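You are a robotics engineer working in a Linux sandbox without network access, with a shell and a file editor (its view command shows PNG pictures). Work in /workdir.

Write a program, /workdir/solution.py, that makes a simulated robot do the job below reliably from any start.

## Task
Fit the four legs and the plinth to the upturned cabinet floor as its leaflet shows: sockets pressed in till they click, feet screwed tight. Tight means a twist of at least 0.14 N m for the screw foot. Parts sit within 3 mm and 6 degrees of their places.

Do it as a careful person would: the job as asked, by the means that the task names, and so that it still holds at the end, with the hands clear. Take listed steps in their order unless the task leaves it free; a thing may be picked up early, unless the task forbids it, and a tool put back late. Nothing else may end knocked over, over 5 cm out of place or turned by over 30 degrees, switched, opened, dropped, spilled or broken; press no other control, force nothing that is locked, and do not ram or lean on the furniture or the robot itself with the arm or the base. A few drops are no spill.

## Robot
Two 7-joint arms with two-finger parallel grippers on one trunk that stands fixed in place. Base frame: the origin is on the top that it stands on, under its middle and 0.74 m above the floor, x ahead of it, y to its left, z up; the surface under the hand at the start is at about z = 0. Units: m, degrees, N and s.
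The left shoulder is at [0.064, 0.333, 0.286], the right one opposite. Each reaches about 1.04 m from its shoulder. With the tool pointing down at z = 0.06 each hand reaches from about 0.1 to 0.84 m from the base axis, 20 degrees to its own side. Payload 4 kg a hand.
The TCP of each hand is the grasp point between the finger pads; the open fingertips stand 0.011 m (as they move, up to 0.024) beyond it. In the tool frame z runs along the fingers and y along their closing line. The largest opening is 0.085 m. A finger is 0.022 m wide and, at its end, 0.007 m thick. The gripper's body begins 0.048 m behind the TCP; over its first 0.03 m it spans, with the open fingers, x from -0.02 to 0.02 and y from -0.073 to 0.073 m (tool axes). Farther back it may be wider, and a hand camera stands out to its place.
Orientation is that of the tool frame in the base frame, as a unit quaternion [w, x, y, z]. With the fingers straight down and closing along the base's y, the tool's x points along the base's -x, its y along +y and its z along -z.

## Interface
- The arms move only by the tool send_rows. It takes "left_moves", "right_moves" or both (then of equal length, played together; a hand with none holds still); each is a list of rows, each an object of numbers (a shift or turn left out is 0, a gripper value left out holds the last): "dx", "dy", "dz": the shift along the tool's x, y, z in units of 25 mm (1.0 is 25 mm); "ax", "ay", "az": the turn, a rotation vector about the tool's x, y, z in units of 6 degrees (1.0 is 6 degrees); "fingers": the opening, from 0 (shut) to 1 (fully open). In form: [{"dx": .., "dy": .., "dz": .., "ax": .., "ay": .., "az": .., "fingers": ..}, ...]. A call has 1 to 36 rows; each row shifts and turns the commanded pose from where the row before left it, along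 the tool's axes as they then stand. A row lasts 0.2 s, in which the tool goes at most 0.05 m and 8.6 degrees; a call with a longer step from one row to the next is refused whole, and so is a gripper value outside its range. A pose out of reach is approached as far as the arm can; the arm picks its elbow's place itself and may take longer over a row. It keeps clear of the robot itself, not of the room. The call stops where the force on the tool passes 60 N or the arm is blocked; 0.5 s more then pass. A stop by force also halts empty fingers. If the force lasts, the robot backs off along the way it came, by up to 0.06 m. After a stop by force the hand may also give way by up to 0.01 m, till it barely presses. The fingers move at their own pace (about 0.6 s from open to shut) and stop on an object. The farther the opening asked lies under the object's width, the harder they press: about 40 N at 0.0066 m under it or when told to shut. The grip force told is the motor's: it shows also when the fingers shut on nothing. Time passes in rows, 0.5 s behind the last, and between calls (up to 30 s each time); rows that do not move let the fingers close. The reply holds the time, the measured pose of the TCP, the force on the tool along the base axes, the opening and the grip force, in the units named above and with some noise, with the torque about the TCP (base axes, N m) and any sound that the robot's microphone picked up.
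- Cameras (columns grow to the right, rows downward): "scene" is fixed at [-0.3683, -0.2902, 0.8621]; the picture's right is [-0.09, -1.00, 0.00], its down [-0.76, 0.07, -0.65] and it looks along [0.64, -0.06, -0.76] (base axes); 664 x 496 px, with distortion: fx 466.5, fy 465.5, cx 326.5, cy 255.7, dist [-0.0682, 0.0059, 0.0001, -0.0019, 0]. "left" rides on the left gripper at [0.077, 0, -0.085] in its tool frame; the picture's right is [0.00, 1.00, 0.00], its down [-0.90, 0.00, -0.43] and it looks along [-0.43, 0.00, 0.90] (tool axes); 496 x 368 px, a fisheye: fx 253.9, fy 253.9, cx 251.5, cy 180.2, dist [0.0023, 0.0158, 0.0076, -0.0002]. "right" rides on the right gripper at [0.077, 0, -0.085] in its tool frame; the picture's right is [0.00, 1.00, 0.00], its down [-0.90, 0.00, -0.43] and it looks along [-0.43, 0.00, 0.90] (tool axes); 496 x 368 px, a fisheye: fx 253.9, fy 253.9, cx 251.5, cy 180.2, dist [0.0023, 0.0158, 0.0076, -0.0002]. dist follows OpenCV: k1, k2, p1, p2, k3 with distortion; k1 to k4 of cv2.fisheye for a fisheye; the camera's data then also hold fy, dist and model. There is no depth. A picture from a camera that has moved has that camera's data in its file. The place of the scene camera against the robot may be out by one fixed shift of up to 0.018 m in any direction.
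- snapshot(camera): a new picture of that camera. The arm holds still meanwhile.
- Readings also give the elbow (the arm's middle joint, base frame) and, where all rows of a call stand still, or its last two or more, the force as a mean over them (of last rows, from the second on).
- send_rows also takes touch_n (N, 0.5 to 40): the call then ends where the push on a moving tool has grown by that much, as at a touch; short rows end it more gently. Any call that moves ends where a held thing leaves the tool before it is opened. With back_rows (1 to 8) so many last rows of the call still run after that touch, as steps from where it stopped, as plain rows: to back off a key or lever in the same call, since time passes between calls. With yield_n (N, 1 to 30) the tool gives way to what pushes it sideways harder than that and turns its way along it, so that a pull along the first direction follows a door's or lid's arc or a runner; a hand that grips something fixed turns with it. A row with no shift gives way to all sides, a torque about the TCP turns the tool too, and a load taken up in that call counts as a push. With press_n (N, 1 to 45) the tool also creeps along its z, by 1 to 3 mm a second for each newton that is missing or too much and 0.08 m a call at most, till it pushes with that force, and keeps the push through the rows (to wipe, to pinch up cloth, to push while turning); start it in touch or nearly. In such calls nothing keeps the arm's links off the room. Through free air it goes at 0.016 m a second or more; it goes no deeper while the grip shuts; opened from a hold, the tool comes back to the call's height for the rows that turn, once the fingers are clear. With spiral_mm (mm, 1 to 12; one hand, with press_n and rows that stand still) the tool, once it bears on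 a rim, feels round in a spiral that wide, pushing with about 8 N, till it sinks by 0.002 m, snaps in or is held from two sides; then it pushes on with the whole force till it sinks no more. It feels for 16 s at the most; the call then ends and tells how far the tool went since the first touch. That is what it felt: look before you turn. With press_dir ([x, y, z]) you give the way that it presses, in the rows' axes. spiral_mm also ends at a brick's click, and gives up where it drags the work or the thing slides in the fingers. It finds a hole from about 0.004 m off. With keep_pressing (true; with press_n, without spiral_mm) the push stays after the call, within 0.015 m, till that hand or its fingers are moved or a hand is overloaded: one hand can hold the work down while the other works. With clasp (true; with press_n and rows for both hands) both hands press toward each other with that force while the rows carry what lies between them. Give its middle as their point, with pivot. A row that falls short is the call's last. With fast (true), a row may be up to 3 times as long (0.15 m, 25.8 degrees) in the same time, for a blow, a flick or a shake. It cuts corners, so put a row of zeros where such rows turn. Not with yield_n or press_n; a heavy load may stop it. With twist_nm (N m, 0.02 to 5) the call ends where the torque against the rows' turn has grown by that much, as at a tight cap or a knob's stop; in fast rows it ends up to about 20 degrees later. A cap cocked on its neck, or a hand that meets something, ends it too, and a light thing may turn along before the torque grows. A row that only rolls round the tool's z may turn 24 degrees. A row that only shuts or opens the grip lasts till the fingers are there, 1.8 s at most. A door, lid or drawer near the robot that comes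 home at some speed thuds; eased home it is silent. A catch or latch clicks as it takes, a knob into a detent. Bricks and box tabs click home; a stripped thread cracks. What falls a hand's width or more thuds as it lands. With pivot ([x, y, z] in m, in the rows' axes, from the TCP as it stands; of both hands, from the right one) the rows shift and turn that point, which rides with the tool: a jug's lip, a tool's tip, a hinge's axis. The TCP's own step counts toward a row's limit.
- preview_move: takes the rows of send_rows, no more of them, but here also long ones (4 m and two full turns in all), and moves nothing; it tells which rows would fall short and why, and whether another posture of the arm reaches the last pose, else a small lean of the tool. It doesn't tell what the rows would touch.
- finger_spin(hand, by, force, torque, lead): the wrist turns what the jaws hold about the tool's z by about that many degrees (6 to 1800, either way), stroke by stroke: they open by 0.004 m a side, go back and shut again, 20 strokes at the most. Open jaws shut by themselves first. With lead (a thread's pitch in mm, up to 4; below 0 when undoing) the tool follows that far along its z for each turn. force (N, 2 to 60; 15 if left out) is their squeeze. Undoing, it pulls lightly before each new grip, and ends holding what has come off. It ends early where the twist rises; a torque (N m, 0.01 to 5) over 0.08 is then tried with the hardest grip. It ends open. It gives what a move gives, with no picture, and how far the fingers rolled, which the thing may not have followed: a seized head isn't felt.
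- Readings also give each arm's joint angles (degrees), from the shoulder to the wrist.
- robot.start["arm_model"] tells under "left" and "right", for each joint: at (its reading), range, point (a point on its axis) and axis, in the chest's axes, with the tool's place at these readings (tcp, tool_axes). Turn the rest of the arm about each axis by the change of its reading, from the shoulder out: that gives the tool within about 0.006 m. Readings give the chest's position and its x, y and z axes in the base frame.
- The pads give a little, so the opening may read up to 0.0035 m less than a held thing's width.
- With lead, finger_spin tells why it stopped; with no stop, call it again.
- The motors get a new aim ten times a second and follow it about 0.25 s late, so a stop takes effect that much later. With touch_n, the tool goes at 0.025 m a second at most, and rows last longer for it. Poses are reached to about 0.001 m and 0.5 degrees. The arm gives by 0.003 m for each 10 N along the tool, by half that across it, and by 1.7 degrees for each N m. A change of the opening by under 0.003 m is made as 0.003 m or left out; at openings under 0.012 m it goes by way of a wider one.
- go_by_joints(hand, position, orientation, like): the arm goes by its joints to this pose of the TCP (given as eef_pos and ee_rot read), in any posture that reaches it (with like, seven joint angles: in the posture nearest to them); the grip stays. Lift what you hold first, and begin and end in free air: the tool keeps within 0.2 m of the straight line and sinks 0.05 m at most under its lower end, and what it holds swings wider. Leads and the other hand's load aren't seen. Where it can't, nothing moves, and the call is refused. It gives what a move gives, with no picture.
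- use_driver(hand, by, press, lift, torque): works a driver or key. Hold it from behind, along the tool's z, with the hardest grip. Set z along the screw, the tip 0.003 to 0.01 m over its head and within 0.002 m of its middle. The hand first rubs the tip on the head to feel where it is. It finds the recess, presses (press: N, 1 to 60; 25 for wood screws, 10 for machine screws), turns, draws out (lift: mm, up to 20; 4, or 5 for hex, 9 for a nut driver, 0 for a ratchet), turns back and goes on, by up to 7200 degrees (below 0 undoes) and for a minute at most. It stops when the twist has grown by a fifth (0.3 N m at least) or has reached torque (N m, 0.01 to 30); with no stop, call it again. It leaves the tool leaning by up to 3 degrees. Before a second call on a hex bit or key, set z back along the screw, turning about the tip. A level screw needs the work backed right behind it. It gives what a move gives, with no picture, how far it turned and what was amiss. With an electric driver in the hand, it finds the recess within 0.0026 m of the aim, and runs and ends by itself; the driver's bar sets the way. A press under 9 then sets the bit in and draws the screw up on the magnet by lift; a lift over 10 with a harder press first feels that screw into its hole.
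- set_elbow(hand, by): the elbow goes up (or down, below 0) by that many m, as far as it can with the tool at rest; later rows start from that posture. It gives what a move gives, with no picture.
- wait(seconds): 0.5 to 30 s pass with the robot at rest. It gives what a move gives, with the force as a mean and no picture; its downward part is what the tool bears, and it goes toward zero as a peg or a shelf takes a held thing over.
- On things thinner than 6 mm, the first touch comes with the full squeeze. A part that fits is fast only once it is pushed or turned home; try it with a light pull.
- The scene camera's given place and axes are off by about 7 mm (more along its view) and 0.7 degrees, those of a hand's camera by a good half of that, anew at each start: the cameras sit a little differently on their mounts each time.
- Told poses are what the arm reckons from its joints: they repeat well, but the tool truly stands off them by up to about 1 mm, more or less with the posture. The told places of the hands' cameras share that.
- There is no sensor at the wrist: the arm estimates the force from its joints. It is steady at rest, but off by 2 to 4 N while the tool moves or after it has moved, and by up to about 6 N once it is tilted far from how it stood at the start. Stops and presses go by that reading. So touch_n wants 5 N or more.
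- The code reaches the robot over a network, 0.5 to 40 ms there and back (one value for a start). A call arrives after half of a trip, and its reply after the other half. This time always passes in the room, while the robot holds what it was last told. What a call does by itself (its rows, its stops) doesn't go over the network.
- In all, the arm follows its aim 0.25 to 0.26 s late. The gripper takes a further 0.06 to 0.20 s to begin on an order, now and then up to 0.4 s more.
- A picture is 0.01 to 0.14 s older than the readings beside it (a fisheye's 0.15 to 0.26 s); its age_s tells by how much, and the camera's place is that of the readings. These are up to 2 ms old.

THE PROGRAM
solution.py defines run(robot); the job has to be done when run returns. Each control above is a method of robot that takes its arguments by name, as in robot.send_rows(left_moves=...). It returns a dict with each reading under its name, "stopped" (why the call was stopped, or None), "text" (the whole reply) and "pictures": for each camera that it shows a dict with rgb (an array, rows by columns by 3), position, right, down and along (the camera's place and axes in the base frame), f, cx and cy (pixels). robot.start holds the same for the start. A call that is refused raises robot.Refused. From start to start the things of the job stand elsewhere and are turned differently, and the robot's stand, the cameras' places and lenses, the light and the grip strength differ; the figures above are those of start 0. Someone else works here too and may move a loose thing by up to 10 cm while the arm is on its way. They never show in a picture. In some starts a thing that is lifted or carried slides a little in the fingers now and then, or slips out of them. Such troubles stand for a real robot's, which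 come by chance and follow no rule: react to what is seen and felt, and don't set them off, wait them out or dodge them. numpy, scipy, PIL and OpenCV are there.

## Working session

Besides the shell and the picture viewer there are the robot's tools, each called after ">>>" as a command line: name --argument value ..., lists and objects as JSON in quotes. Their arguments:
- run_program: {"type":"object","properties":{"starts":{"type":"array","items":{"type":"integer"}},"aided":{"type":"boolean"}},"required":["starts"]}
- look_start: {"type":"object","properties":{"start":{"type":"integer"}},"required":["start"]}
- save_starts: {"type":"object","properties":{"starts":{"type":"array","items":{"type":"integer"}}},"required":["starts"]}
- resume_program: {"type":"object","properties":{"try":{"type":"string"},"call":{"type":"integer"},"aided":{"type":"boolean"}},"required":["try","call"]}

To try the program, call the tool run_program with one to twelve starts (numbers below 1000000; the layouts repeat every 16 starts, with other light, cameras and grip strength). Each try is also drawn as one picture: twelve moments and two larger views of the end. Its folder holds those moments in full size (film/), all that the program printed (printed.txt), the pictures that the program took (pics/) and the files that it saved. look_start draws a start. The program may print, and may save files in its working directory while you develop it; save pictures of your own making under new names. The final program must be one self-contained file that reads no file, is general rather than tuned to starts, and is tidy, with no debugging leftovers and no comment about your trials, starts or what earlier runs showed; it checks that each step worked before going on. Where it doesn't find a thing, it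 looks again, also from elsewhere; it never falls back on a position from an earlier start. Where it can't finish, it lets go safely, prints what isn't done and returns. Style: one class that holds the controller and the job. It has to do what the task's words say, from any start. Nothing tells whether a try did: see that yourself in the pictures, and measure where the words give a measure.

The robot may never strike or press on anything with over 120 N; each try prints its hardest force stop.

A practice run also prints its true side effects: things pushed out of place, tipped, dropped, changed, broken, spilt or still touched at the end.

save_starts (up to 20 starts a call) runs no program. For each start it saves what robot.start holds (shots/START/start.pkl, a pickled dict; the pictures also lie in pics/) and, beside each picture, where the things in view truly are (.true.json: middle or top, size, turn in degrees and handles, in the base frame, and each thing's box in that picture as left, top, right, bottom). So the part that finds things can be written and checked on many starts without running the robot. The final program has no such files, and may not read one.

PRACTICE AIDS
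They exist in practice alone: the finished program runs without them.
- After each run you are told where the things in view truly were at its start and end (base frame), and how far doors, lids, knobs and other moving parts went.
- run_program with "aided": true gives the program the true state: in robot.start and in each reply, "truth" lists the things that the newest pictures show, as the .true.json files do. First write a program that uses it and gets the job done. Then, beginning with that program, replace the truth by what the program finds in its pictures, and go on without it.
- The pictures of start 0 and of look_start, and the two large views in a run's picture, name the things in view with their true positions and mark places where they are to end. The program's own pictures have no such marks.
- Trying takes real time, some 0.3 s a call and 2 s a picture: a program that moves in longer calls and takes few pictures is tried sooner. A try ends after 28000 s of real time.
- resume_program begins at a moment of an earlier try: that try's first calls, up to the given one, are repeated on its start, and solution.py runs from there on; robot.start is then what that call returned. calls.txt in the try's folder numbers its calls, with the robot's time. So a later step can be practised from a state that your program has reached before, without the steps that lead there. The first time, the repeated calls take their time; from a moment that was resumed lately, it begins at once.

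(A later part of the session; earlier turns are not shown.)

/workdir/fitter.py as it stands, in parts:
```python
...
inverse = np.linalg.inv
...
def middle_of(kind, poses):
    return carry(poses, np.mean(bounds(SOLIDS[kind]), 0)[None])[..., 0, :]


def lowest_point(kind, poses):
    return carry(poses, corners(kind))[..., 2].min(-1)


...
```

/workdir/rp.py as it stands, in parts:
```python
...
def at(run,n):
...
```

```bash
cd /workdir; cat src/50_job.py src/90_tail.py src/25_search.py
```

```text
    # ---- fitting parts

    def seat(self, kind, leg):
        """The pose of a part that has just been put in."""
        x, y = (0.0, LEGS[0, 1] - RINGS[0, 1]) if kind == "plinth" else LEGS[leg]
        return self.kit @ shift([x, y, SEAT[kind]])

    def fitted(self, kind, leg):
        return {(thing.kind, thing.leg): thing for thing in self.things}.get((kind, leg))

    def offset_of(self, carrier, leg, views, hiders, play=1e-4):
        """How far a leg's holes, or the top of its socket or tube, stand off their place."""
        if carrier is None:
            offsets = []
            for view in views:
                numbers, pixels = match_holes(view, self.kit, 0.004)
                offsets += list((at_height(view, pixels, self.kit[2, 3] + PANEL_TOP)
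                                 - carry(self.kit, HOLES[numbers]))[numbers // 2 == leg])
            return sum(offsets, np.zeros(3)) / max(len(offsets), 1)
        thing = self.fitted(carrier, leg)
        lean = 0.1 if carrier == "socket" else 1.0
        pose, quality = fit_shape(carrier, thing.pose, views, self.parts([thing]) + hiders,
                                  (0.002, 0.002, play, lean, lean, 0.1), (8, 5, 3, 2))
        return (top_of(carrier, pose) - top_of(carrier, thing.pose)) * (quality > GOOD_FIT - 0.2)

    def watch(self, carrier, legs):
        """Measure the held part against its carriers with the other hand's camera.

        The grip is then set as if they stood exactly at their places.
        """
        thing, kind = self.held, self.held.kind
        ends = RINGS if kind == "plinth" else np.zeros((1, 3))
        with self.holding_still():
            hiders, views = [self.other_arm()], []
            for spot, leg in zip(carry(thing.pose, ends), legs):
                views += self.look_round(spot - 0.01 * Z, 4 // len(legs), 0.2,
                                         without=[thing, self.fitted(carrier, leg)])
        bodies = hiders + self.parts()
        pose, _ = fit_held(kind, self.tool(), thing.grip.pose, views, bodies)
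        pose, quality = fit_turned(kind, pose, views, bodies, slack=(0.004,) * 3 + (2,) * 3)
        if quality < GOOD_FIT - 0.2:
            raise Setback(f"the {kind} in the hand can't be made out")
        seen = carry(pose, ends)
        wanted = seen - [self.offset_of(carrier, leg, views, hiders + [(pose, SOLIDS[kind])], 0.002)
                         for leg in legs]
        twist = turn(np.cross(unit(seen[0] - seen[-1]), unit(wanted[0] - wanted[-1])), RADIAN)
        thing.grip.pose = (inverse(self.tool()) @ shift(wanted.mean(0)) @ twist
                           @ shift(-seen.mean(0)) @ pose)

    def approach(self, leg):
        """Carry the held part to high over its place; return the path that leads on from there."""
        kind, grip = self.held.kind, self.held.grip
        for _ in range(3):
            tools = self.seat(kind, leg) @ alike(kind) @ inverse(grip.pose)
            costs = self.rate(tools, grip.width, grip.opening)
            path = self.go_to_one(self.place_options(kind, tools, self.seat(kind, leg), costs,
                                                     grip.width))
            if kind == "plinth":
                self.watch("tube", (0, 1))
            else:
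                self.measure_grip(self.picture())
            goal = self.goal_near(leg, path[3])
            if turn_between(goal, path[3]) < 6 and norm((goal - path[3])[:3, 3]) < 0.005:
                return path
        raise Setback(f"the {kind} keeps shifting in the fingers")

    def goal_near(self, leg, tool):
        """Of the tool poses that put the held part into its place, the nearest to a given one."""
        kind = self.held.kind
        return min(self.seat(kind, leg) @ alike(kind) @ inverse(self.held.grip.pose),
                   key=lambda pose: turn_between(pose, tool))

    def press(self, force, seconds=1.0, **options):
        """Push straight down with the hand and ease off again; tell whether something clicked."""
        down = (-self.tool()[2, :3]).tolist()
        replies = [self.send([{"dz": 0.0}] * round(seconds / 0.2), press_n=force, press_dir=down,
                             **options),
                   self.send([{"dz": 0.0}] * 6, press_n=LIGHT_PUSH, press_dir=down)]
        return any("snap" in reply.get("heard", "") for reply in replies)

    def plug_in(self, leg):
        """Put the held socket, tube or foot into what takes it; tell whether it is home."""
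        thing, kind = self.held, self.held.kind
        path = self.approach(leg)
        self.creep(path[1])
        view, offset = self.picture(), np.zeros(3)
        quality = self.measure_grip(view)
        square_hidden = kind == "tube" and thing.grip.pose[0, 2] > 0.2
        if quality < GOOD_FIT - 0.05 or square_hidden or thing.tries:
            self.watch(CARRIER[kind], (leg,))
        else:
            offset = self.offset_of(CARRIER[kind], leg, [view], [(self.carried(), SOLIDS[kind])])
        goal = shift(offset * [1, 1, 0]) @ self.goal_near(leg, path[3])
        self.creep(shift(max(goal[2, 3] - path[3][2, 3], 0) * Z) @ path[1])
        for gap in (0.015, 0.008, 0.003):
            self.creep(shift((ENTRY[kind] + gap) * Z) @ goal)
        self.advance(shift(-0.001 * Z) @ goal)
        if kind == "socket":
            return (self.press(PUSH[kind], 2.0) or self.press(PUSH[kind], spiral_mm=4)
                    or self.press(PUSH[kind], 2.0))
        if self.tool()[2, 3] - goal[2, 3] > ENTRY[kind] / 2:
            self.press(PUSH[kind], spiral_mm=4)
        if self.tool()[2, 3] - goal[2, 3] > ENTRY[kind] - 0.005:
            raise Setback(f"the {kind} did not go in")
        return kind == "tube" and self.tool()[2, 3] - goal[2, 3] < 0.004

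    def slip_on(self):
        """Put the held plinth's rings over the front tubes and slide it down.

        They come down tipped and behind their places, are drawn forward against the tubes, which
        give a little and so centre in them, and are then levelled.
        """
        grip, seat = self.held.grip, self.seat("plinth", 0)

        def tool_for(tip, back, depth):
            return (seat @ shift([0, back / 1000, ENTRY["plinth"] - depth / 1000])
                    @ tipped(tip * RING_TIP) @ inverse(grip.pose))

        self.approach(0)
        for stage in ((1, 7, -15), (1, 7, -4), (1, 7, 4.5), (1, 2, 4.5), (1, -1.7, 4.5),
                      (0.5, -1.7, 4.5), (0, -1.7, 4.5), (0, -0.5, 9)):
            self.creep(tool_for(*stage))
        self.watch("socket", (0, 1))
        depths = carry(seat, RINGS)[:, 2] + ENTRY["plinth"] - carry(self.carried(), RINGS)[:, 2]
        if depths.min() < 0.004:
            raise Setback("a ring has stayed on top of its tube")
        return self.slide_down()

    def slide_down(self):
        """Level the held plinth and take it down its tubes, feeling round where a ring catches."""
        goal = self.seat("plinth", 0) @ inverse(self.held.grip.pose)
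        for _ in range(3):
            self.advance(shift(max(self.tool()[2, 3] - goal[2, 3] - 0.004, 0.002) * Z) @ goal, 15.0)
            if self.advance(shift(-0.001 * Z) @ goal) < 0.004:
                return True
            self.press(PUSH["plinth"], spiral_mm=2)
        return False

    def stack(self, leg):
        """The parts that stand on each other at a leg's place, from the lowest up."""
        things = (self.fitted(kind, leg) for kind in ("socket", "tube", "foot"))
        return [thing for thing in things if thing]

    def unseat(self, thing):
        """Count a fitted part, and what stands on it, as loose again, and plan to look there."""
        self.unclear.append(middle_of(thing.kind, thing.pose))
        for other in self.stack(thing.leg) if thing.kind != "plinth" else [thing]:
            if SEAT[other.kind] >= SEAT[thing.kind]:
                other.leg, other.home = None, False

    def screw_down(self):
        """Spin the foot between the fingers till it has the twist asked for."""
        for _ in range(4):
            stopped = self.command("finger_spin", hand=self.hand, by=1800, force=20, torque=TWIST,
                                   lead=THREAD_PITCH * 1000)["stopped"]
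            if stopped and "rose" in stopped:
                return
        raise Setback("the foot does not come tight")

    def fasten(self, thing):
        """Press or screw home a part that stands at its place; a socket by what stands in it."""
        kind = thing.kind
        handle = self.stack(thing.leg)[-1] if kind == "socket" else thing
        try:
            if not self.take_hold(partial(self.pick_options, [handle],
                                          lean=0 if kind == "foot" else 30)):
                raise Setback(f"there is no way to get at the {kind}")
        except Setback:
            self.unseat(thing)
            raise
        if kind == "plinth":
            self.slide_down()
        self.held = None
        if kind == "foot":
            self.screw_down()
        else:
            self.press(PUSH[kind], 3.0)
        self.set_fingers(handle.grip.opening)
        self.let_go()
        thing.pose = self.seat(kind, thing.leg) @ shift(-THREAD_LENGTH * (kind == "foot") * Z)

    def sits(self, thing, views):
        """Whether the pictures show a part at its place."""
        pose, quality = fit_shape(thing.kind, thing.pose, views,
                                  self.fixtures() + self.parts([thing]), (0.003,) * 3 + (3,) * 3)
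        off = middle_of(thing.kind, pose) - middle_of(thing.kind, thing.pose)
        return (quality > GOOD_FIT - (0.2 if thing.kind == "plinth" else 0.1)
                and norm(off[:2]) < 0.004 and abs(off[2]) < 0.002 and angle(pose[:3, 2], Z) < 4)

    def inspect(self, thing, views):
        """Check that a part sits where it was put, in doubt with more pictures."""
        if not self.sits(thing, views):
            self.open_hand()
            spots = (carry(thing.pose, RINGS) if thing.kind == "plinth"
                     else [middle_of(thing.kind, thing.pose)])
            if not self.sits(thing, [view for spot in spots
                                     for view in self.look_round(spot, 3, 0.22, without=[thing])]):
                self.unseat(thing)
                raise Setback(f"the {thing.kind} does not sit as it should")

    # ---- the job

    def clear_up(self):
        """Look where things have changed; parts that stand at their places stay there."""
        while self.unclear:
            self.use("right")
            self.search_near(self.unclear.pop())
        for kind, leg in STEPS:
            for thing in self.loose(kind):
                off = middle_of(kind, thing.pose) - middle_of(kind, self.seat(kind, leg))
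                if (norm(off[:2]) < 0.005 and off[2] < 0.85 * ENTRY[kind]
                        and angle(thing.pose[:3, 2], Z) < 10 and not self.fitted(kind, leg)
                        and (kind == "socket" or self.fitted(CARRIER[kind], leg))):
                    thing.leg = leg

    def in_the_place(self, kind, leg):
        """The loose parts that lie where a part, or the fingers that bring it, have to go."""
        place = [(self.seat(kind, leg), SOLIDS[kind])]
        return [thing for thing in self.loose() if thing.moves < MOST_MOVES and distance_to(
            place, carry(thing.pose, skin(thing.kind))).min() < 0.025]

    def move_aside(self, things):
        """Put the first of the parts that can be gripped down at a better place."""
        plans = [partial(self.pick_options, [thing]) for thing in things]
        plans += [partial(self.rough_options, thing) for thing in things if thing.kind != "plinth"]
        if not any(map(self.take_hold, plans)):
            return False
        self.lift()
        self.put_down()
        return True

    def fetch(self, kind, leg):
        """Lift a part so that it can be fitted, or else move it or another to a better place."""
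        if not self.loose(kind):
            self.use("right")
            self.survey(wide=True)
            if not self.loose(kind):
                raise Setback(f"no {kind} is to be found")
            return
        wanted = self.loose(kind)
        if self.move_aside(self.in_the_place(kind, leg)):
            return
        if self.take_hold(partial(self.pick_options, wanted, self.seat(kind, leg))):
            return self.lift()
        movable = [thing for thing in sorted(wanted, key=lambda thing: thing.moves)
                   if thing.moves < MOST_MOVES]
        blockers = [other for other in self.loose("socket", "tube", "foot")
                    if other.kind != kind and other.moves < 2 and distance_to(
                        [(thing.pose, SOLIDS[kind]) for thing in wanted],
                        middle_of(other.kind, other.pose)) < 0.09]
        if not self.move_aside(movable + blockers):
            self.unclear += [middle_of(kind, thing.pose) for thing in wanted]
            raise Setback(f"there is no way to take hold of a {kind}")

    def recover(self):
        """Get back to free air after a setback, and take note of a part that has been lost."""
        for _ in range(3):
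            if self.held and not self.holds():
                self.unclear.append(middle_of(self.held.kind, self.carried()))
                self.forget(self.held)
                self.held = None
            with suppress(Setback):
                return self.rise(0.0)

    def fit(self, kind, leg):
        """Do what comes next for one step of the leaflet."""
        if self.held and (self.held.kind != kind or self.held.grip.rough or self.fitted(kind, leg)):
            self.put_down()
        if not self.held:
            self.clear_up()
        thing = self.fitted(kind, leg) or self.held
        if thing is None:
            return self.fetch(kind, leg)
        if thing is not self.held:
            home = True
            self.fasten(thing)
        else:
            home = self.slip_on() if kind == "plinth" else self.plug_in(leg)
            thing.leg, thing.failures = leg, []
            self.let_go()
            thing.pose = self.seat(kind, leg)
        self.inspect(thing, [self.picture()])
        thing.home = home

    def undone(self):
        return [step for step in STEPS if not getattr(self.fitted(*step), "home", False)]

    def review(self):
        """Look over the finished work: a foot's height vouches for the whole leg under it."""
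        self.open_hand()
        views = [view for front, back in ((0, 2), (1, 3)) for view in self.look_round(
            (top_of("foot", self.fitted("foot", front).pose)
             + top_of("foot", self.fitted("foot", back).pose)) / 2 - 0.04 * Z)]
        for thing in self.things:
            if thing.kind in ("plinth", "foot"):
                self.inspect(thing, views)

    def work(self):
        """Go through the steps in their order, trying again after setbacks."""
        setbacks = Counter()
        while True:
            step = next(iter(self.undone()), None)
            try:
                if not self.things:
                    self.prepare()
                if step is None:
                    return self.review()
                if self.held and self.held.tries > 2:
                    self.put_down()
                self.fit(*step)
            except Setback as setback:
                self.recover()
                setbacks[step] += 1
                if setbacks[step] == MOST_SETBACKS:
                    raise
                if self.held:
                    self.held.tries += 3 if isinstance(setback, NoWay) else 1
                print(f"Trying again, as {setback}")

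    def prepare(self):
        """Find the kit, calibrate both hands' cameras on it and find the parts."""
        if self.kit is None:
            self.kit = self.locate_kit()
        views = []
        for hand in ("left", "right"):
            if hand not in self.balances:
                self.use(hand)
                views = self.calibrate_camera()
        self.survey(views)

    def withdraw(self):
        """Let go of whatever is held, safely, and take the hand away from the work."""
        with suppress(Setback):
            if self.held:
                self.put_down()
        with suppress(Setback):
            if self.held:
                self.advance(shift(-lowest_point(self.held.kind, self.carried()) * Z) @ self.tool())
                self.let_go()
        with suppress(Setback):
            self.park()

    def run(self):
        try:
            self.work()
        except Setback as setback:
            print(f"Giving up, as {setback}")
        except Exception as fault:
            print(f"Giving up after a fault: {fault!r}")
        self.withdraw()
        for kind, count in Counter(kind for kind, _ in self.undone()).items():
            print(f"Not done: {count} x {kind}")


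def run(robot):
    LegFitter(robot).run()

    def look_round(self, point, count=3, distance=0.3, without=()):
        """Pictures of a point from several sides, as many as can be had."""
        views = []
        for reach in (distance, distance + 0.06, distance + 0.13):
            with suppress(NoWay):
                while len(views) < count:
                    views.append(self.look_at(point, reach, unlike=views, without=without))
        return views

    def loose(self, *kinds):
        return [thing for thing in self.things if thing.leg is None and thing is not self.held
                and thing.kind in (kinds or SOLIDS)]

    def missing(self):
        """The kinds of which not all parts are accounted for."""
        kinds = [thing.kind for thing in self.things]
        return [kind for kind in SOLIDS if kinds.count(kind) < (1 if kind == "plinth" else 4)]

    def add(self, kind, pose):
        if kind in self.missing():
            self.things.append(SimpleNamespace(kind=kind, pose=pose, leg=None, home=False,
                                               failures=[], moves=0, tries=0))

    def take_stock(self, views, middle, half, tries=4):
        """Bring the list of loose parts up to date within a box; return places worth a look."""
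        middle = carry(inverse(self.kit), middle[None])[0]
        low, high = np.r_[middle[:2] - half, 0.002], np.r_[middle[:2] + half, 0.115]
        for thing in self.loose():
            centre = middle_of(thing.kind, thing.pose)
            near = best_views(views, centre, 4)
            if near and (abs(carry(inverse(self.kit), centre[None])[0] - middle)[:2] < half).all():
                pose, quality = fit_shape(thing.kind, thing.pose, near,
                                          self.fixtures() + self.parts([thing]))
                if quality > GOOD_FIT - 0.05:
                    thing.pose = pose
                else:
                    self.forget(thing)
        if "plinth" in self.missing():
            pose, quality = find_plinth(views, self.kit, low - [0.2, 0.2, -0.004],
                                        np.minimum(high + 0.2, [1, LEAFLET_FOOT[1] + 0.02, 0.16]),
                                        self.fixtures() + self.parts())
            if quality > GOOD_FIT - 0.1:
                self.add("plinth", pose)
        kinds = [kind for kind in self.missing() if kind != "plinth"]
        if not kinds:
            return []
        barred = [(self.kit, LEAFLET_ROOM)]
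        found, suspects = find_parts(views, self.kit, low, high, self.parts(),
                                     self.fixtures() + barred, kinds, tries)
        for kind, pose, _ in sorted(found, key=lambda part: -part[2]):
            if distance_to(barred, middle_of(kind, pose)) > 0:
                self.add(kind, pose)
        return suspects

    def forget(self, thing):
        self.things = [other for other in self.things if other is not thing]

    def search_near(self, point):
        """Look round a place where something has changed."""
        self.open_hand()
        point = point * [1, 1, 0] + 0.03 * Z
        views = self.look_round(point, 4, 0.27)
        for suspect in self.take_stock(views, point, np.array([0.16, 0.16]), 14)[:2]:
            if self.missing():
                self.take_stock(views + self.look_round(suspect, 3, 0.2), suspect,
                                np.array([0.07, 0.07]), 14)

    def survey(self, views=(), wide=False):
        """Look over the mat and the table round it till all parts are found."""
        self.open_hand()
        spots = [(0.18, -0.15), (0.42, -0.1), (-0.15, -0.2), (-0.36, 0.05), (-0.4, -0.17)]
        if wide:
            spots += [(-0.55, 0.1), (0.0, 0.1), (0.35, 0.12), (0.55, 0.0), (0.4, -0.32)]
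            spots = spots + self.random.uniform(-0.06, 0.06, (len(spots), 2))
        views = list(views)
        for spot in carry(self.kit, np.c_[spots, np.full(len(spots), 0.03)]):
            views += self.look_round(spot)
        middle = carry(self.kit, np.array([[0, -0.08, 0]]))[0]
        suspects = self.take_stock(views, middle, np.array([0.66, 0.32]) + 0.1 * wide)
        for suspect in sorted(suspects, key=lambda place: norm(place - middle))[:8]:
            if self.missing():
                self.take_stock(self.look_round(suspect, 4, 0.22), suspect, np.array([0.09, 0.09]),
                                14)
```

```bash
cd /workdir; cat src/20_robot.py; cat rp.py
```

```text
# ------------------------------------------------------------------------------- the robot

FULLY_OPEN = 0.085
JOINT_SPEED = 20.0
MOST_SETBACKS = 10
MOST_MOVES = 6


class Setback(Exception):
    """A step did not work; it may be tried again."""


class Refusal(Setback):
    """The robot did not accept a call; nothing has moved."""


class NoWay(Setback):
    """The arm has no clear way to where it is wanted."""


class LegFitter:
    """The controller and the job."""

    def __init__(self, robot):
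        self.robot = robot
        self.readings = dict(robot.start)
        self.hand = "right"
        self.arms, self.mounts, self.balances = {}, {}, {}
        for hand in ("left", "right"):
            model = robot.start["arm_model"][hand]
            tool = shift(model["tcp"])
            tool[:3, :3] = Rotation.from_matrix(np.transpose(model["tool_axes"])).as_matrix()
            low, high = np.transpose(model["range"])
            low[5] = 0  # The wrist keeps bent to one side: with a load it can't be flipped over.
            self.arms[hand] = SimpleNamespace(
                at=np.array(model["at"]), points=np.array(model["point"]), tool=tool,
                axes=unit(np.array(model["axis"])), chest=robot.start["chest position"],
                low=low + [6, 6, 6, 12, 8, 8, 8], high=high - [6, 6, 6, 1.5, 8, 5, 8])
            camera = camera_pose(robot.start["pictures"][hand])
            self.mounts[hand] = inverse(self.tool(hand)) @ camera
        self.kit = self.held = None
        self.things, self.unclear = [], []
        self.parked = {}
        self.random = np.random.default_rng(0)

    # ---- readings and commands

    @property
    def arm(self):
        return self.arms[self.hand]

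    def tool(self, hand=None):
        w, x, y, z = self.readings[f"{hand or self.hand}_ee_rot"]
        pose = shift(self.readings[f"{hand or self.hand}_eef_pos"])
        pose[:3, :3] = Rotation.from_quat([x, y, z, w]).as_matrix()
        return pose

    def joints(self, hand=None):
        return np.array(self.readings[f"{hand or self.hand}_joint angles"])

    def opening(self, hand=None):
        return min(self.readings[f"{hand or self.hand}_width"], FULLY_OPEN)

    def command(self, name, **arguments):
        try:
            reply = getattr(self.robot, name)(**arguments)
        except self.robot.Refused as refusal:
            raise Refusal(f"{name} was refused: {refusal}") from refusal
        self.readings.update(reply)
        if "pop" in reply.get("heard", ""):
            for thing in self.things:
                if thing.kind == "socket" and norm((thing.pose - self.tool())[:2, 3]) < 0.16:
                    thing.home = False
            raise Setback("a socket has popped out")
        return reply

    def send(self, rows, **options):
        reply = self.command("send_rows", **{f"{self.hand}_moves": rows}, **options)
        if self.held and not self.holds():
            raise Setback(f"the {self.held.kind} is not between the fingers")
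        return reply

    def set_fingers(self, opening):
        return self.send([{"fingers": float(opening / FULLY_OPEN)}])

    def rows_to(self, goal, step=0.03, turn_step=5.0):
        """Rows that take the tool straight to a pose."""
        change = inverse(self.tool()) @ goal
        twist = Rotation.from_matrix(change[:3, :3]).as_rotvec(degrees=True)
        count = min(int(max(norm(change[:3, 3]) / step, norm(twist) / turn_step)) + 1, 33)
        moves = [np.r_[change[:3, 3] @ turn(twist, i / count)[:3, :3] / 0.025, twist / 6] / count
                 for i in range(count)]
        return [dict(zip(("dx", "dy", "dz", "ax", "ay", "az"), move.tolist())) for move in moves]

    def move(self, goal, step=0.03, **options):
        """Go straight to a pose through free air."""
        reply = self.send(self.rows_to(goal, step), **options)
        if reply["stopped"]:
            raise Setback(f"a move was stopped: {reply['stopped']}")
        if norm((goal - self.tool())[:3, 3]) > 0.015 or turn_between(goal, self.tool()) > 4:
            raise Setback("a move has fallen short")

    def creep(self, goal):
        """The same among the parts, where a touch ends the move."""
        self.move(goal, 0.005, touch_n=12.0)

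    def make_view(self, picture, hand=None):
        view = SimpleNamespace(rgb=picture["rgb"], lens=picture, hand=hand,
                               pose=camera_pose(picture))
        view.free = np.ones(view.rgb.shape[:2], np.uint8)
        if hand:
            view.tool = self.tool(hand)
            view.pose = view.tool @ self.mounts[hand]
            _, centres, radii = arm_spheres(self.arms[hand], self.joints(hand)[None],
                                            self.opening(hand))
            ahead = (centres[0] - view.tool[:3, 3]) @ view.tool[:3, 2] > -0.09
            view.free = paint(unhidden(view, centres[0, ahead], radii[ahead]), view, np.eye(4),
                              TRUNK, 0)
        return view

    def picture(self):
        """A picture of the working hand's camera, taken once the arm has come to rest."""
        self.command("wait", seconds=0.5)
        reply = self.command("snapshot", camera=self.hand)
        view = self.make_view(reply["pictures"][self.hand], self.hand)
        return develop(view, self.balances[self.hand]) if self.hand in self.balances else view

    # ---- planning moves

    def fixtures(self):
        bodies = [(np.eye(4), TRUNK)]
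        if self.kit is not None:
            bodies += [(self.kit, (prism,)) for prism in KIT]
            # Till the kit's front is told from its back, the leaflet may be on either side.
            bodies += [(way @ shift(LEAFLET_FOOT) @ turn(X, LEAFLET_LEAN), LEAFLET)
                       for way in self.kit @ turn(Z, [0] if self.balances else [0, 180])]
        return bodies

    def parts(self, without=()):
        return [(thing.pose, SOLIDS[thing.kind]) for thing in self.things
                if not any(thing is other for other in (self.held, *without))]

    def other_hand(self):
        return "left" if self.hand == "right" else "right"

    def other_arm(self):
        """The arm that isn't working, as a body."""
        idle = self.other_hand()
        joints = self.parked.get(idle, self.joints(idle))
        _, centres, radii = arm_spheres(self.arms[idle], joints[None], self.opening(idle))
        return np.eye(4), [Prism(x, y, r, r, z - r, z + r, r, 1.0)
                           for (x, y, z), r in zip(centres[0], radii) if r > 0.01]

    def obstacles(self, ground=LOOSE_LAYER):
        """What the arm has to avoid; by default the whole layer in which loose parts may lie."""
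        return [(np.eye(4), ground), self.other_arm(), *self.fixtures(), *self.parts()]

    def clearance(self, joints, bodies):
        """The least gap between the bodies and the arm with what it holds, for each posture."""
        tools, centres, radii = arm_spheres(self.arm, joints, self.opening())
        gaps = (distance_to(bodies, centres, 0.11) - radii).min(1)
        if self.held:
            load = carry(tools @ self.held.grip.pose, skin(self.held.kind))
            gaps = np.minimum(gaps, distance_to(bodies, load, 0.035).min(1))
        return np.minimum(gaps, 0.035)

    def effort(self, joints):
        """Roughly the seconds needed to reach the postures, plus a toll for awkward ones."""
        change = abs(joints - self.joints())
        return (change.max(-1) + 0.1 * change.sum(-1)) / JOINT_SPEED + self.awkwardness(joints)

    @staticmethod
    def awkwardness(joints):
        size = abs(joints)
        return (size[..., 2] / 40 + np.maximum(size[..., 4] - 60, 0) / 15
                + np.maximum(20 - size[..., 5], 0) / 4 + np.maximum(30 - size[..., 3], 0) / 8)

    def reachable(self, paths, costs, margin=0.012):
        """Yield (index, first posture) for paths of tool poses that the arm can follow.

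        The cheapest come first. A path begins in free air and goes on by straight moves.
        """
        wanted = np.flatnonzero(np.isfinite(costs))
        rough, index = arm_postures(self.arm, paths[wanted, 0])
        index = wanted[index]
        order = np.argsort(costs[index] + self.effort(rough))
        high, low = self.obstacles(), self.obstacles(TABLE)
        for batch in np.array_split(order, len(order) // 60 + 1) if len(order) else ():
            first, valid = arm_settle(self.arm, rough[batch], paths[index[batch], 0])
            valid &= self.clearance(first, high) > margin
            joints = first
            for goals in np.swapaxes(paths[index[batch]], 0, 1)[1:]:
                if valid.any():
                    joints, reached = arm_settle(self.arm, joints, goals, steps=5)
                    _, centres, radii = arm_spheres(self.arm, joints, self.opening())
                    gaps = distance_to(low, centres[:, radii > 0.02]) - radii[radii > 0.02]
                    valid &= reached & (gaps.min(1) > 0.002)
            yield from zip(index[batch][valid], first[valid])

    def hop_is_clear(self, start, end, bodies):
        """Whether a straight move of the joints keeps clear and near the tool's straight way."""
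        path = np.linspace(start, end, int(abs(end - start).max() / 1.5) + 4)
        places = arm_chain(self.arm, path)[0][:, :3, 3]
        if (norm(places - np.linspace(places[0], places[-1], len(path))).max() > 0.17
                or places[:, 2].min() < places[[0, -1], 2].min() - 0.04):
            return False
        gaps = self.clearance(path, bodies)
        from_start, from_end = abs(path - start).max(1), abs(path - end).max(1)
        wanted = np.minimum(gaps[0] + 0.0004 * from_start, gaps[-1] + 0.0004 * from_end) - 0.002
        return (gaps >= np.minimum(wanted, 0.018)).all()

    def raised(self, joints, rise):
        """A posture like the given one, with the tool higher and drawn in if need be."""
        tool = arm_chain(self.arm, joints[None])[0][0]
        inward = unit((self.arm.points[0] - tool[:3, 3]) * [1, 1, 0])
        goals = shift(rise * (Z + np.outer([0, 0.5, 1, -0.5], inward))) @ tool
        postures, valid = arm_settle(self.arm, np.tile(joints, (4, 1)), goals, steps=8)
        return postures[valid][0] if valid.any() else joints

    def route(self, goal):
        """Postures that lead clear of everything to the goal, or None.

        A tree of hops grows from either end, first upward and then at random, till they meet.
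        """
        start, bodies = self.joints(), self.obstacles()
        if self.hop_is_clear(start, goal, bodies):
            return [goal]
        margin = np.clip(self.clearance(np.array([start, goal]), bodies).min(), 0.008, 0.018)
        trees = [[start]], [[goal]]
        for attempt in range(500):
            own, other = trees[attempt % 2], trees[1 - attempt % 2]
            way = own[0]
            if attempt < 16:
                share, rise = divmod(attempt // 2, 4)
                stop = self.raised(way[0] + (other[0][0] - way[0]) * (0.5 - 0.5 * share),
                                   0.02 + 0.05 * rise)
            else:
                aim = (start + (goal - start) * self.random.uniform(-0.2, 1.2)
                       + self.random.normal(0, [30, 20, 30, 25, 25, 30, 40]))
                way = min(own, key=lambda way: norm(way[-1] - aim))
                stop = way[-1] + unit(aim - way[-1]) * self.random.uniform(10, 45)
            stop = np.clip(stop, self.arm.low, self.arm.high)
            if (self.clearance(stop[None], bodies)[0] < margin
                    or not self.hop_is_clear(way[-1], stop, bodies)):
                continue
            own.append(way + [stop])
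            for rest in [other[0], *sorted(other[1:], key=lambda way: norm(way[-1] - stop))[:2]]:
                if self.hop_is_clear(stop, rest[-1], bodies):
                    stops = own[-1] + rest[::-1]
                    return self.shortened(stops[::-1] if attempt % 2 else stops, bodies)
        return None

    def shortened(self, stops, bodies):
        """A route without its start and without the stops that can be skipped."""
        if len(stops) == 1:
            return []
        last = next(i for i in range(len(stops) - 1, 0, -1)
                    if i == 1 or self.hop_is_clear(stops[0], stops[i], bodies))
        return [stops[last], *self.shortened(stops[last:], bodies)]

    def follow(self, route):
        for posture in route:
            if abs(posture - self.joints()).max() < 0.8:
                continue
            goal = arm_chain(self.arm, posture[None])[0][0]
            x, y, z, w = Rotation.from_matrix(goal[:3, :3]).as_quat().tolist()
            reply = self.command("go_by_joints", hand=self.hand, position=goal[:3, 3].tolist(),
                                 orientation=[w, x, y, z], like=posture.tolist())
            if reply["stopped"]:
                raise Setback(f"a move was stopped: {reply['stopped']}")

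    def go_to_one(self, options, tries=8):
        """Go to the first (label, posture) that can be reached and return its label."""
        barred = []
        for label, posture in itertools.islice(options, 400):
            if any(abs(posture - other)[:6].max() < 12 and abs(posture - other)[6] < 70
                   for other in barred):
                continue
            route = self.route(posture)
            if route is not None:
                try:
                    self.follow(route)
                    return label
                except Refusal as refusal:
                    print(f"Taking another way, as {refusal}")
            barred.append(posture)
            if len(barred) == tries:
                break
        raise NoWay("there is no clear way for the arm")

    def park(self):
        """Fold the working arm away to its own side."""
        side = 1 if self.hand == "left" else -1
        places = [self.arm.points[0] * [1, 1, 0] + turn(Z, side * heading)[:3, 0] * 0.3 + Z * 0.32
                  for heading in (30, 50, 10)]
        goals = combine(shift(places), turn(Z, np.arange(0, 360, 15)), POINTING_DOWN)
        self.go_to_one(self.reachable(goals[:, None], np.repeat([0, 3, 3], 24)))
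        self.parked[self.hand] = self.joints()

    def use(self, hand):
        if hand != self.hand:
            self.park()
            self.hand = hand

    def look_at(self, target, distance, unlike=(), like=None, without=()):
        """Take a picture of a point, from another side than some views or turned like a pose."""
        leans = np.r_[[np.eye(4)], turn(turn(Z, np.arange(0, 360, 45))[:, :3, 0], [[20], [40]])
                      .reshape(-1, 4, 4)]
        tools = combine(leans, turn(Z, np.arange(0, 360, 20)), POINTING_DOWN)
        aims = carry(self.mounts[self.hand], distance * unit(np.array(
            [[0, -0.15, 1], [-0.35, -0.2, 1], [0.35, -0.2, 1], [0, -0.4, 1]])))
        goals = shift(target) @ combine(tools, shift(-aims))
        lines = (goals @ self.mounts[self.hand])[:, :3, 3] - target
        costs = np.tile([0, 0.7, 0.7, 0.7], len(tools)) + angle(goals[:, :3, 2], -Z) / 25
        costs += np.maximum(angle(lines, Z) - 35, 0) / 3
        for view in unlike:
            costs += np.maximum(42 - angle(lines, view.pose[:3, 3] - target), 0) / 2.5
        if like is not None:
            costs += turn_between(goals, like) / 2
        sight = target + lines[:, None] * np.linspace(0.2, 0.9, 10)[:, None]
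        hiders = [self.other_arm(), *self.fixtures(), *self.parts(without)]
        costs += np.maximum(0.025 - distance_to(hiders, sight).min(1), 0) * 250
        self.go_to_one(self.reachable(goals[:, None], costs, margin=0.02))
        return self.picture()

    # ---- finding the work

    def locate_kit(self):
        """Raise both hands over all that stands on the table; return the kit's rough pose."""
        views = [self.make_view(picture, name if name in self.arms else None)
                 for name, picture in self.robot.start["pictures"].items()]
        for self.hand in self.arms:
            self.move(shift(Z * max(0.33 - self.tool()[2, 3], 0)) @ self.tool())
        for _ in range(4):
            kit, match = find_kit(views)
            if match > 0.5:
                return kit
            self.move(shift(0.04 * Z) @ self.tool() @ turn(Z, 40))
            views.append(self.picture())
        raise Setback("the kit is not in sight")

    def calibrate_camera(self):
        """Find the panel by its holes, and from them where the camera sits on the hand."""
        middle, views = self.kit[:3, 3] + PANEL_TOP * Z, []
        rough = self.kit if self.balances else None
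        outward = middle - self.arm.points[0]
        facing = turn(Z, np.degrees(np.arctan2(outward[1], outward[0])) + self.random.normal(0, 5))
        for heading, lean, distance in ((45, 0, 0.3), (90, 20, 0.27), (135, 0, 0.24),
                                        (180, -20, 0.27), (225, 0, 0.24), (270, 20, 0.27),
                                        (315, 0, 0.3), (225, -20, 0.33), (135, 20, 0.33)):
            like = facing @ turn(Z, heading) @ POINTING_DOWN @ turn(Y, lean)
            views.append(self.look_at(middle, distance, like=like))
            if rough is None:
                rough = find_panel(views[-1], self.kit)
            if rough is not None and len(views) >= 6:
                mount, panel, count, miss = calibrate(views, self.mounts[self.hand], rough)
                if count >= 28 and miss < 0.7:
                    views = [seen_from(view, mount) for view in views]
                    self.mounts[self.hand], self.kit = mount, right_way_round(views, panel)
                    self.balances[self.hand] = colour_balance(views, self.kit)
                    return [develop(view, self.balances[self.hand]) for view in views]
        raise Setback("the panel's holes are not in sight")

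"""at(run,n): controller state near call n, and views of snapshot calls."""
from ds import *
_c={}
def at(run,n):
    run='runs/'+run
    if run not in _c: _c.clear(); _c[run]=dev.load(run)
    calls=_c[run]
    sts=sorted(int(s.split('_')[-1][:-4]) for s in glob.glob(run+'/state_*.pkl'))
    st=pickle.load(open(run+f'/state_{max([s for s in sts if s<=n] or sts[:1])}.pkl','rb'))
    r=R(); r.start=calls[0][2]; f=LegFitter(r); vars(f).update(st); f.truth=None
    for nm,k,r in calls[:n+1]:
        if not isinstance(r,str): f.readings.update(r); f.truth=r.get('truth',f.truth)
    return f,calls
def view(run,n):
    f,calls=at(run,n); nm,k,r=calls[n]; assert nm=='snapshot',nm; f.hand=k['camera']
    v=develop(f.make_view(r['pictures'][f.hand],f.hand),f.balances[f.hand]); v.call=n
    return f,v
def views(run,a,b):
    _,calls=at(run,0)
    return [view(run,n)[1] for n in range(a,b+1) if calls[n][0]=='snapshot']
```

```bash
cd /workdir; cat t35.py; cat kin.py | head -70; for s in 125 126 130 129; do echo == $s; grep -n "Trying\|Giving\|Not done" runs/022_start$s/printed.txt | head -5 | cut -c1-200; ls runs/022_start$s/state_* | wc -l; done
```

```text
from kin import *
import io,contextlib
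for seed,(u,v,h,roll) in list(enumerate([(.08,.17,0,-31),(-.09,.2,180,-31),(0,.15,0,-31),(.05,.19,180,0),(0,.012,0,0),(0,.17,0,-158),(0.05,0.0,5,-31),(0,-.2,0,-31)]))[int(sys.argv[1])::2]:
    f=scene(seed+40,0); pl=f.things[0]
    for k in('socket','tube'):
        for leg,t in enumerate(f.loose(k)): t.leg,t.home,t.pose=leg,True,f.seat(k,leg)
    P=f.kit@shift([u,v,0])@turn(Z,h)@grounded('plinth',turn(X,roll))
    while distance_to(f.fixtures()[1:3],carry(P,skin('plinth'))).min()<0: P=shift(.001*Z)@P
    pl.pose=P; out=io.StringIO(); res='ok'
    with contextlib.redirect_stdout(out):
        try: f.work()
        except Setback as e: res=f'FAIL {e}'
    print((u,v,h,roll),res,' '.join(f.log[:-8]),flush=True)
"""Kinematic stand-in: does the planner find ways for parts lying anyhow?"""
from ds import *
import sys,time,copy
class Sim(LegFitter):
    def setq(s,q,hand=None):
        h=hand or s.hand; T=arm_chain(s.arms[h],q[None])[0][0]; x,y,z,w=Rotation.from_matrix(T[:3,:3]).as_quat()
        s.readings.update({h+'_joint angles':q,h+'_eef_pos':T[:3,3],h+'_ee_rot':[w,x,y,z]})
    def command(s,name,**k):
        if name=='go_by_joints':
            q=np.array(k['like'])
            if s.held and q[5]*s.joints()[5]<0: raise Refusal('flip')
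            s.t+=abs(q-s.joints()).max()/20; s.setq(q)
        elif name=='send_rows':
            for row in k[s.hand+'_moves']:
                if 'fingers' in row: s.readings[s.hand+'_width']=row['fingers']*.085 or s.w
                g=s.tool()@shift([row.get(a,0)*.025 for a in('dx','dy','dz')])@turn([row.get(a,0) for a in('ax','ay','az')],6)
                q,ok=arm_settle(s.arm,s.joints()[None],g[None],3); s.setq(q[0]); s.t+=.2
                if q[0,5]<0: s.log.append('NEG')
        return {'stopped':None}
    def confirm(s,t): pass
    def picture(s): return None
    def measure_grip(s,v): return 1
    def offset_of(s,*a): return np.zeros(3)
    def inspect(s,*a): pass
    def review(s): pass
    def press(s,*a,**k): return True
    def screw_down(s): pass
    def search_near(s,p): pass
    def survey(s,*a,**k): pass
    def watch(s,carrier,legs):
        thing=s.held; ends=RINGS if thing.kind=='plinth' else np.zeros((1,3))
        s.make=[]
        with s.holding_still():
            for spot,leg in zip(carry(thing.pose,ends),legs):
                try: s.look_at(spot-.01*Z,.2,without=[thing,s.fitted(carrier,leg)])
                except NoWay: s.log.append('noview')
    def grasp(s,t,g):
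        s.w=g.width or .04; s.log.append(f'{t.kind[:2]}{angle(t.pose[:3,2],Z):.0f}'+('R' if g.rough else '')+('L' if s.hand=='left' else '')); super().grasp(t,g)
    def advance(s,goal,touch=8.):
        if touch==6.: goal=shift(.015*Z)@goal
        return super().advance(goal,touch)
    def put_down(s):
        s.log.append('put'); super().put_down()
REST={'socket':[0,0,24,113,113,180,147],'tube':[0,90,90,90,180],'foot':[0,66,66,180,180]}
def scene(seed,odd):
    rnd=np.random.default_rng(seed)
    r=R(); r.start=pickle.load(open(f'shots/{seed%16}/start.pkl','rb')); f=Sim(r); f.t=0; f.log=[]
    for h in f.arms: f.setq(f.joints(h),h)
    f.kit=f.panel=shift([.417,-.347,0])@turn(Z,-45); f.balances={'left':1,'right':1}
    for f.hand in f.arms: f.move(shift(Z*max(.33-f.tool()[2,3],0))@f.tool()); f.park()
    f.add('plinth',f.kit@shift(PLINTH_REST))
    kinds=['socket','tube','foot']*4
    for i,k in enumerate(kinds):
        while True:
            u,v=rnd.uniform([-.5,-.25],[.5,.19]); p=carry(f.kit,np.array([[u,v,0]]))[0]
            if abs(u)<.24 and v>-.17: continue
            tilt=rnd.choice(REST[k]) if i<odd else 0
            P=shift(p)@turn(Z,rnd.uniform(0,360))@grounded(k,turn(Y,tilt)@turn(Z,90*rnd.integers(4)*(tilt>30)+90*(tilt==24)))
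            if distance_to(f.fixtures()[1:2],p[None]+.005*Z)[0]<.02: P=shift(MAT_TOP*Z)@P
            if distance_to(f.parts()+f.fixtures()[2:]+f.fixtures()[:1],carry(P,skin(k))).min()>.015: break
        f.add(k,P)
    return f
if __name__=='__main__':
  import io,contextlib
  for seed in range(int(sys.argv[1]),int(sys.argv[2])):
    f=scene(seed,int(sys.argv[3])); t0=time.time(); out=io.StringIO(); res='ok'
    with contextlib.redirect_stdout(out):
        try: f.work()
        except Setback as e: res=f'FAIL {e} {f.undone()[0]} '+str([dev.brief(t) for t in f.loose(f.undone()[0][0])])
    print(seed,res,f'sim {f.t:.0f} cpu {time.time()-t0:.0f}',' '.join(f.log),dict(Counter(out.getvalue().split('\n')[:-1])) or '',flush=True)
== 125
1:Trying again, as the tube is not where it was
2:Trying again, as the plinth is not between the fingers
3:Trying again, as there is no way to take hold of a plinth
4:Trying again, as there is no way to take hold of a plinth
5:Trying again, as there is no way to take hold of a plinth
30
== 126
1:Trying again, as the plinth is not between the fingers
2:Trying again, as there is no way to take hold of a plinth
3:Trying again, as there is no way to take hold of a plinth
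4:Trying again, as there is no way to take hold of a plinth
5:Trying again, as there is no way to take hold of a plinth
27
== 130
1:Trying again, as a move was stopped: the held thing left the tool
2:Trying again, as there is no way to take hold of a plinth
3:Trying again, as there is no way to take hold of a plinth
4:Trying again, as there is no way to take hold of a plinth
5:Trying again, as there is no way to take hold of a plinth
28
== 129
1:Trying again, as the foot is not between the fingers
2:Trying again, as there is no way to take hold of a foot
3:Trying again, as there is no way to take hold of a foot
4:Trying again, as there is no way to take hold of a foot
5:Trying again, as there is no way to take hold of a foot
39
```

```bash
cd /workdir; cat > t36.py <<'EOF'
from rp import *
run=sys.argv[1]
_,calls=at(run,0); n=len(calls)-1
f,_=at(run,n)
print(len(calls))
for t in f.things:
    if t.leg is None or t.kind=='plinth':
        P=inverse(f.kit)@t.pose
        print(t.kind,t.leg,np.round(P[:3,3],3),'mid',np.round(middle_of(t.kind,P),3),'x',np.round(P[:3,0],2),'z',np.round(P[:3,2],2),t.moves,len(t.failures), 'low',lowest_point(t.kind,P).round(3))
print([ (t['name'] if 'name' in t else t) for t in f.truth][:3])
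for t in f.truth:
    if 'plinth' in str(t): print(t)
EOF
for s in 125 126 130 129; do python3 t36.py 022_start$s | cut -c1-400; done; ls runs/022_start125 runs/022_start125/film | grep -v state_ | head -40
```

```text
runs/022_start125:
calls.txt
film
film.png
fits.pkl
log.pkl
pics
printed.txt
solution.py
trace.txt

runs/022_start125/film:
00_0s.png
01_29s.png
02_67s.png
03_99s.png
04_128s.png
05_199s.png
06_280s.png
07_349s.png
08_434s.png
09_545s.png
10_749s.png
11_865s.pngTraceback (most recent call last):
  File "/workdir/t36.py", line 2, in <module>
    run=sys.argv[1]
        ^^^
NameError: name 'sys' is not defined. Did you forget to import 'sys'?
Traceback (most recent call last):
  File "/workdir/t36.py", line 2, in <module>
    run=sys.argv[1]
        ^^^
NameError: name 'sys' is not defined. Did you forget to import 'sys'?
Traceback (most recent call last):
  File "/workdir/t36.py", line 2, in <module>
    run=sys.argv[1]
        ^^^
NameError: name 'sys' is not defined. Did you forget to import 'sys'?
Traceback (most recent call last):
  File "/workdir/t36.py", line 2, in <module>
    run=sys.argv[1]
        ^^^
NameError: name 'sys' is not defined. Did you forget to import 'sys'?
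```

```bash
cd /workdir; sed -i '1a import sys' t36.py; for s in 125 126 130 129; do python3 t36.py 022_start$s | cut -c1-330; done
```

```text
582
foot None [ 0.332 -0.003  0.011] mid [ 0.332 -0.003  0.034] x [ 1.    0.08 -0.  ] z [-0.  0.  1.] 0 0 low 0.011
foot None [ 0.246 -0.003  0.011] mid [ 0.246 -0.003  0.035] x [1.   0.05 0.01] z [-0.01 -0.02  1.  ] 0 0 low 0.011
foot None [-0.427  0.05   0.01 ] mid [-0.427  0.05   0.033] x [-0.8 -0.6  0. ] z [ 0.01 -0.01  1.  ] 0 0 low 0.009
foot None [-0.3   0.15  0.01] mid [-0.3    0.15   0.033] x [-0.97 -0.26  0.  ] z [0. 0. 1.] 1 0 low 0.01
plinth None [0.    0.134 0.02 ] mid [0.    0.181 0.032] x [1. 0. 0.] z [-0.   0.6  0.8] 0 0 low 0.009
['leg tube', 'leg tube', 'leg tube']
{'name': 'plinth board', 'centre': [0.546, -0.219, 0.032], 'size': [0.36, 0.072, 0.075], 'yaw': -45.0, 'tilt': 37, 'foot_top_z': [-0.02, 0.083]}
491
foot None [ 0.245 -0.003  0.011] mid [ 0.245 -0.004  0.035] x [1.  0.1 0. ] z [-0.   -0.01  1.  ] 0 0 low 0.011
foot None [-0.39  0.15  0.01] mid [-0.39   0.15   0.034] x [ 0.94  0.35 -0.  ] z [0. 0. 1.] 1 0 low 0.01
foot None [-0.281 -0.063  0.01 ] mid [-0.281 -0.063  0.034] x [ 0.99 -0.13  0.  ] z [-0.  0.  1.] 0 0 low 0.01
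foot None [ 0.451 -0.115  0.007] mid [ 0.472 -0.116  0.017] x [ 0.44 -0.08 -0.89] z [ 0.89 -0.06  0.45] 0 0 low -0.002
plinth None [0.    0.134 0.02 ] mid [0.    0.181 0.032] x [ 1.  0. -0.] z [0.  0.6 0.8] 0 0 low 0.01
['leg tube', 'leg tube', 'leg tube']
{'name': 'plinth board', 'centre': [0.545, -0.219, 0.032], 'size': [0.36, 0.072, 0.075], 'yaw': -45.0, 'tilt': 37, 'foot_top_z': [-0.02, 0.083]}
484
foot None [ 0.246 -0.003  0.011] mid [ 0.245 -0.003  0.034] x [ 1.   -0.07  0.  ] z [-0.  0.  1.] 0 0 low 0.011
foot None [-0.251 -0.14   0.001] mid [-0.251 -0.14   0.024] x [0.54 0.84 0.  ] z [-0. -0.  1.] 0 0 low 0.0
foot None [0.375 0.005 0.009] mid [0.375 0.005 0.032] x [ 0.84  0.55 -0.  ] z [0. 0. 1.] 0 0 low 0.009
foot None [-0.39   0.149  0.009] mid [-0.39   0.149  0.032] x [0.41 0.91 0.  ] z [ 0. -0.  1.] 1 0 low 0.009
plinth None [0.002 0.115 0.024] mid [0.002 0.162 0.033] x [ 1. -0. -0.] z [0.   0.64 0.77] 0 0 low 0.009
['leg tube', 'leg tube', 'leg tube']
{'name': 'plinth board', 'centre': [0.534, -0.234, 0.033], 'size': [0.36, 0.072, 0.075], 'yaw': -45.0, 'tilt': 40, 'foot_top_z': [-0.019, 0.085]}
710
plinth 0 [-0.    -0.091  0.027] mid [-0.    -0.06   0.064] x [1. 0. 0.] z [0. 0. 1.] 0 0 low 0.027
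foot None [-0.269  0.078 -0.028] mid [-0.269  0.078 -0.005] x [ 1.    0.05 -0.01] z [ 0.01 -0.01  1.  ] 0 0 low -0.028
['leg tube', 'leg tube', 'leg tube']
{'name': 'plinth board', 'centre': [0.375, -0.389, 0.065], 'size': [0.36, 0.072, 0.075], 'yaw': -45.0, 'tilt': 0, 'foot_top_z': [0.027, 0.102]}
```

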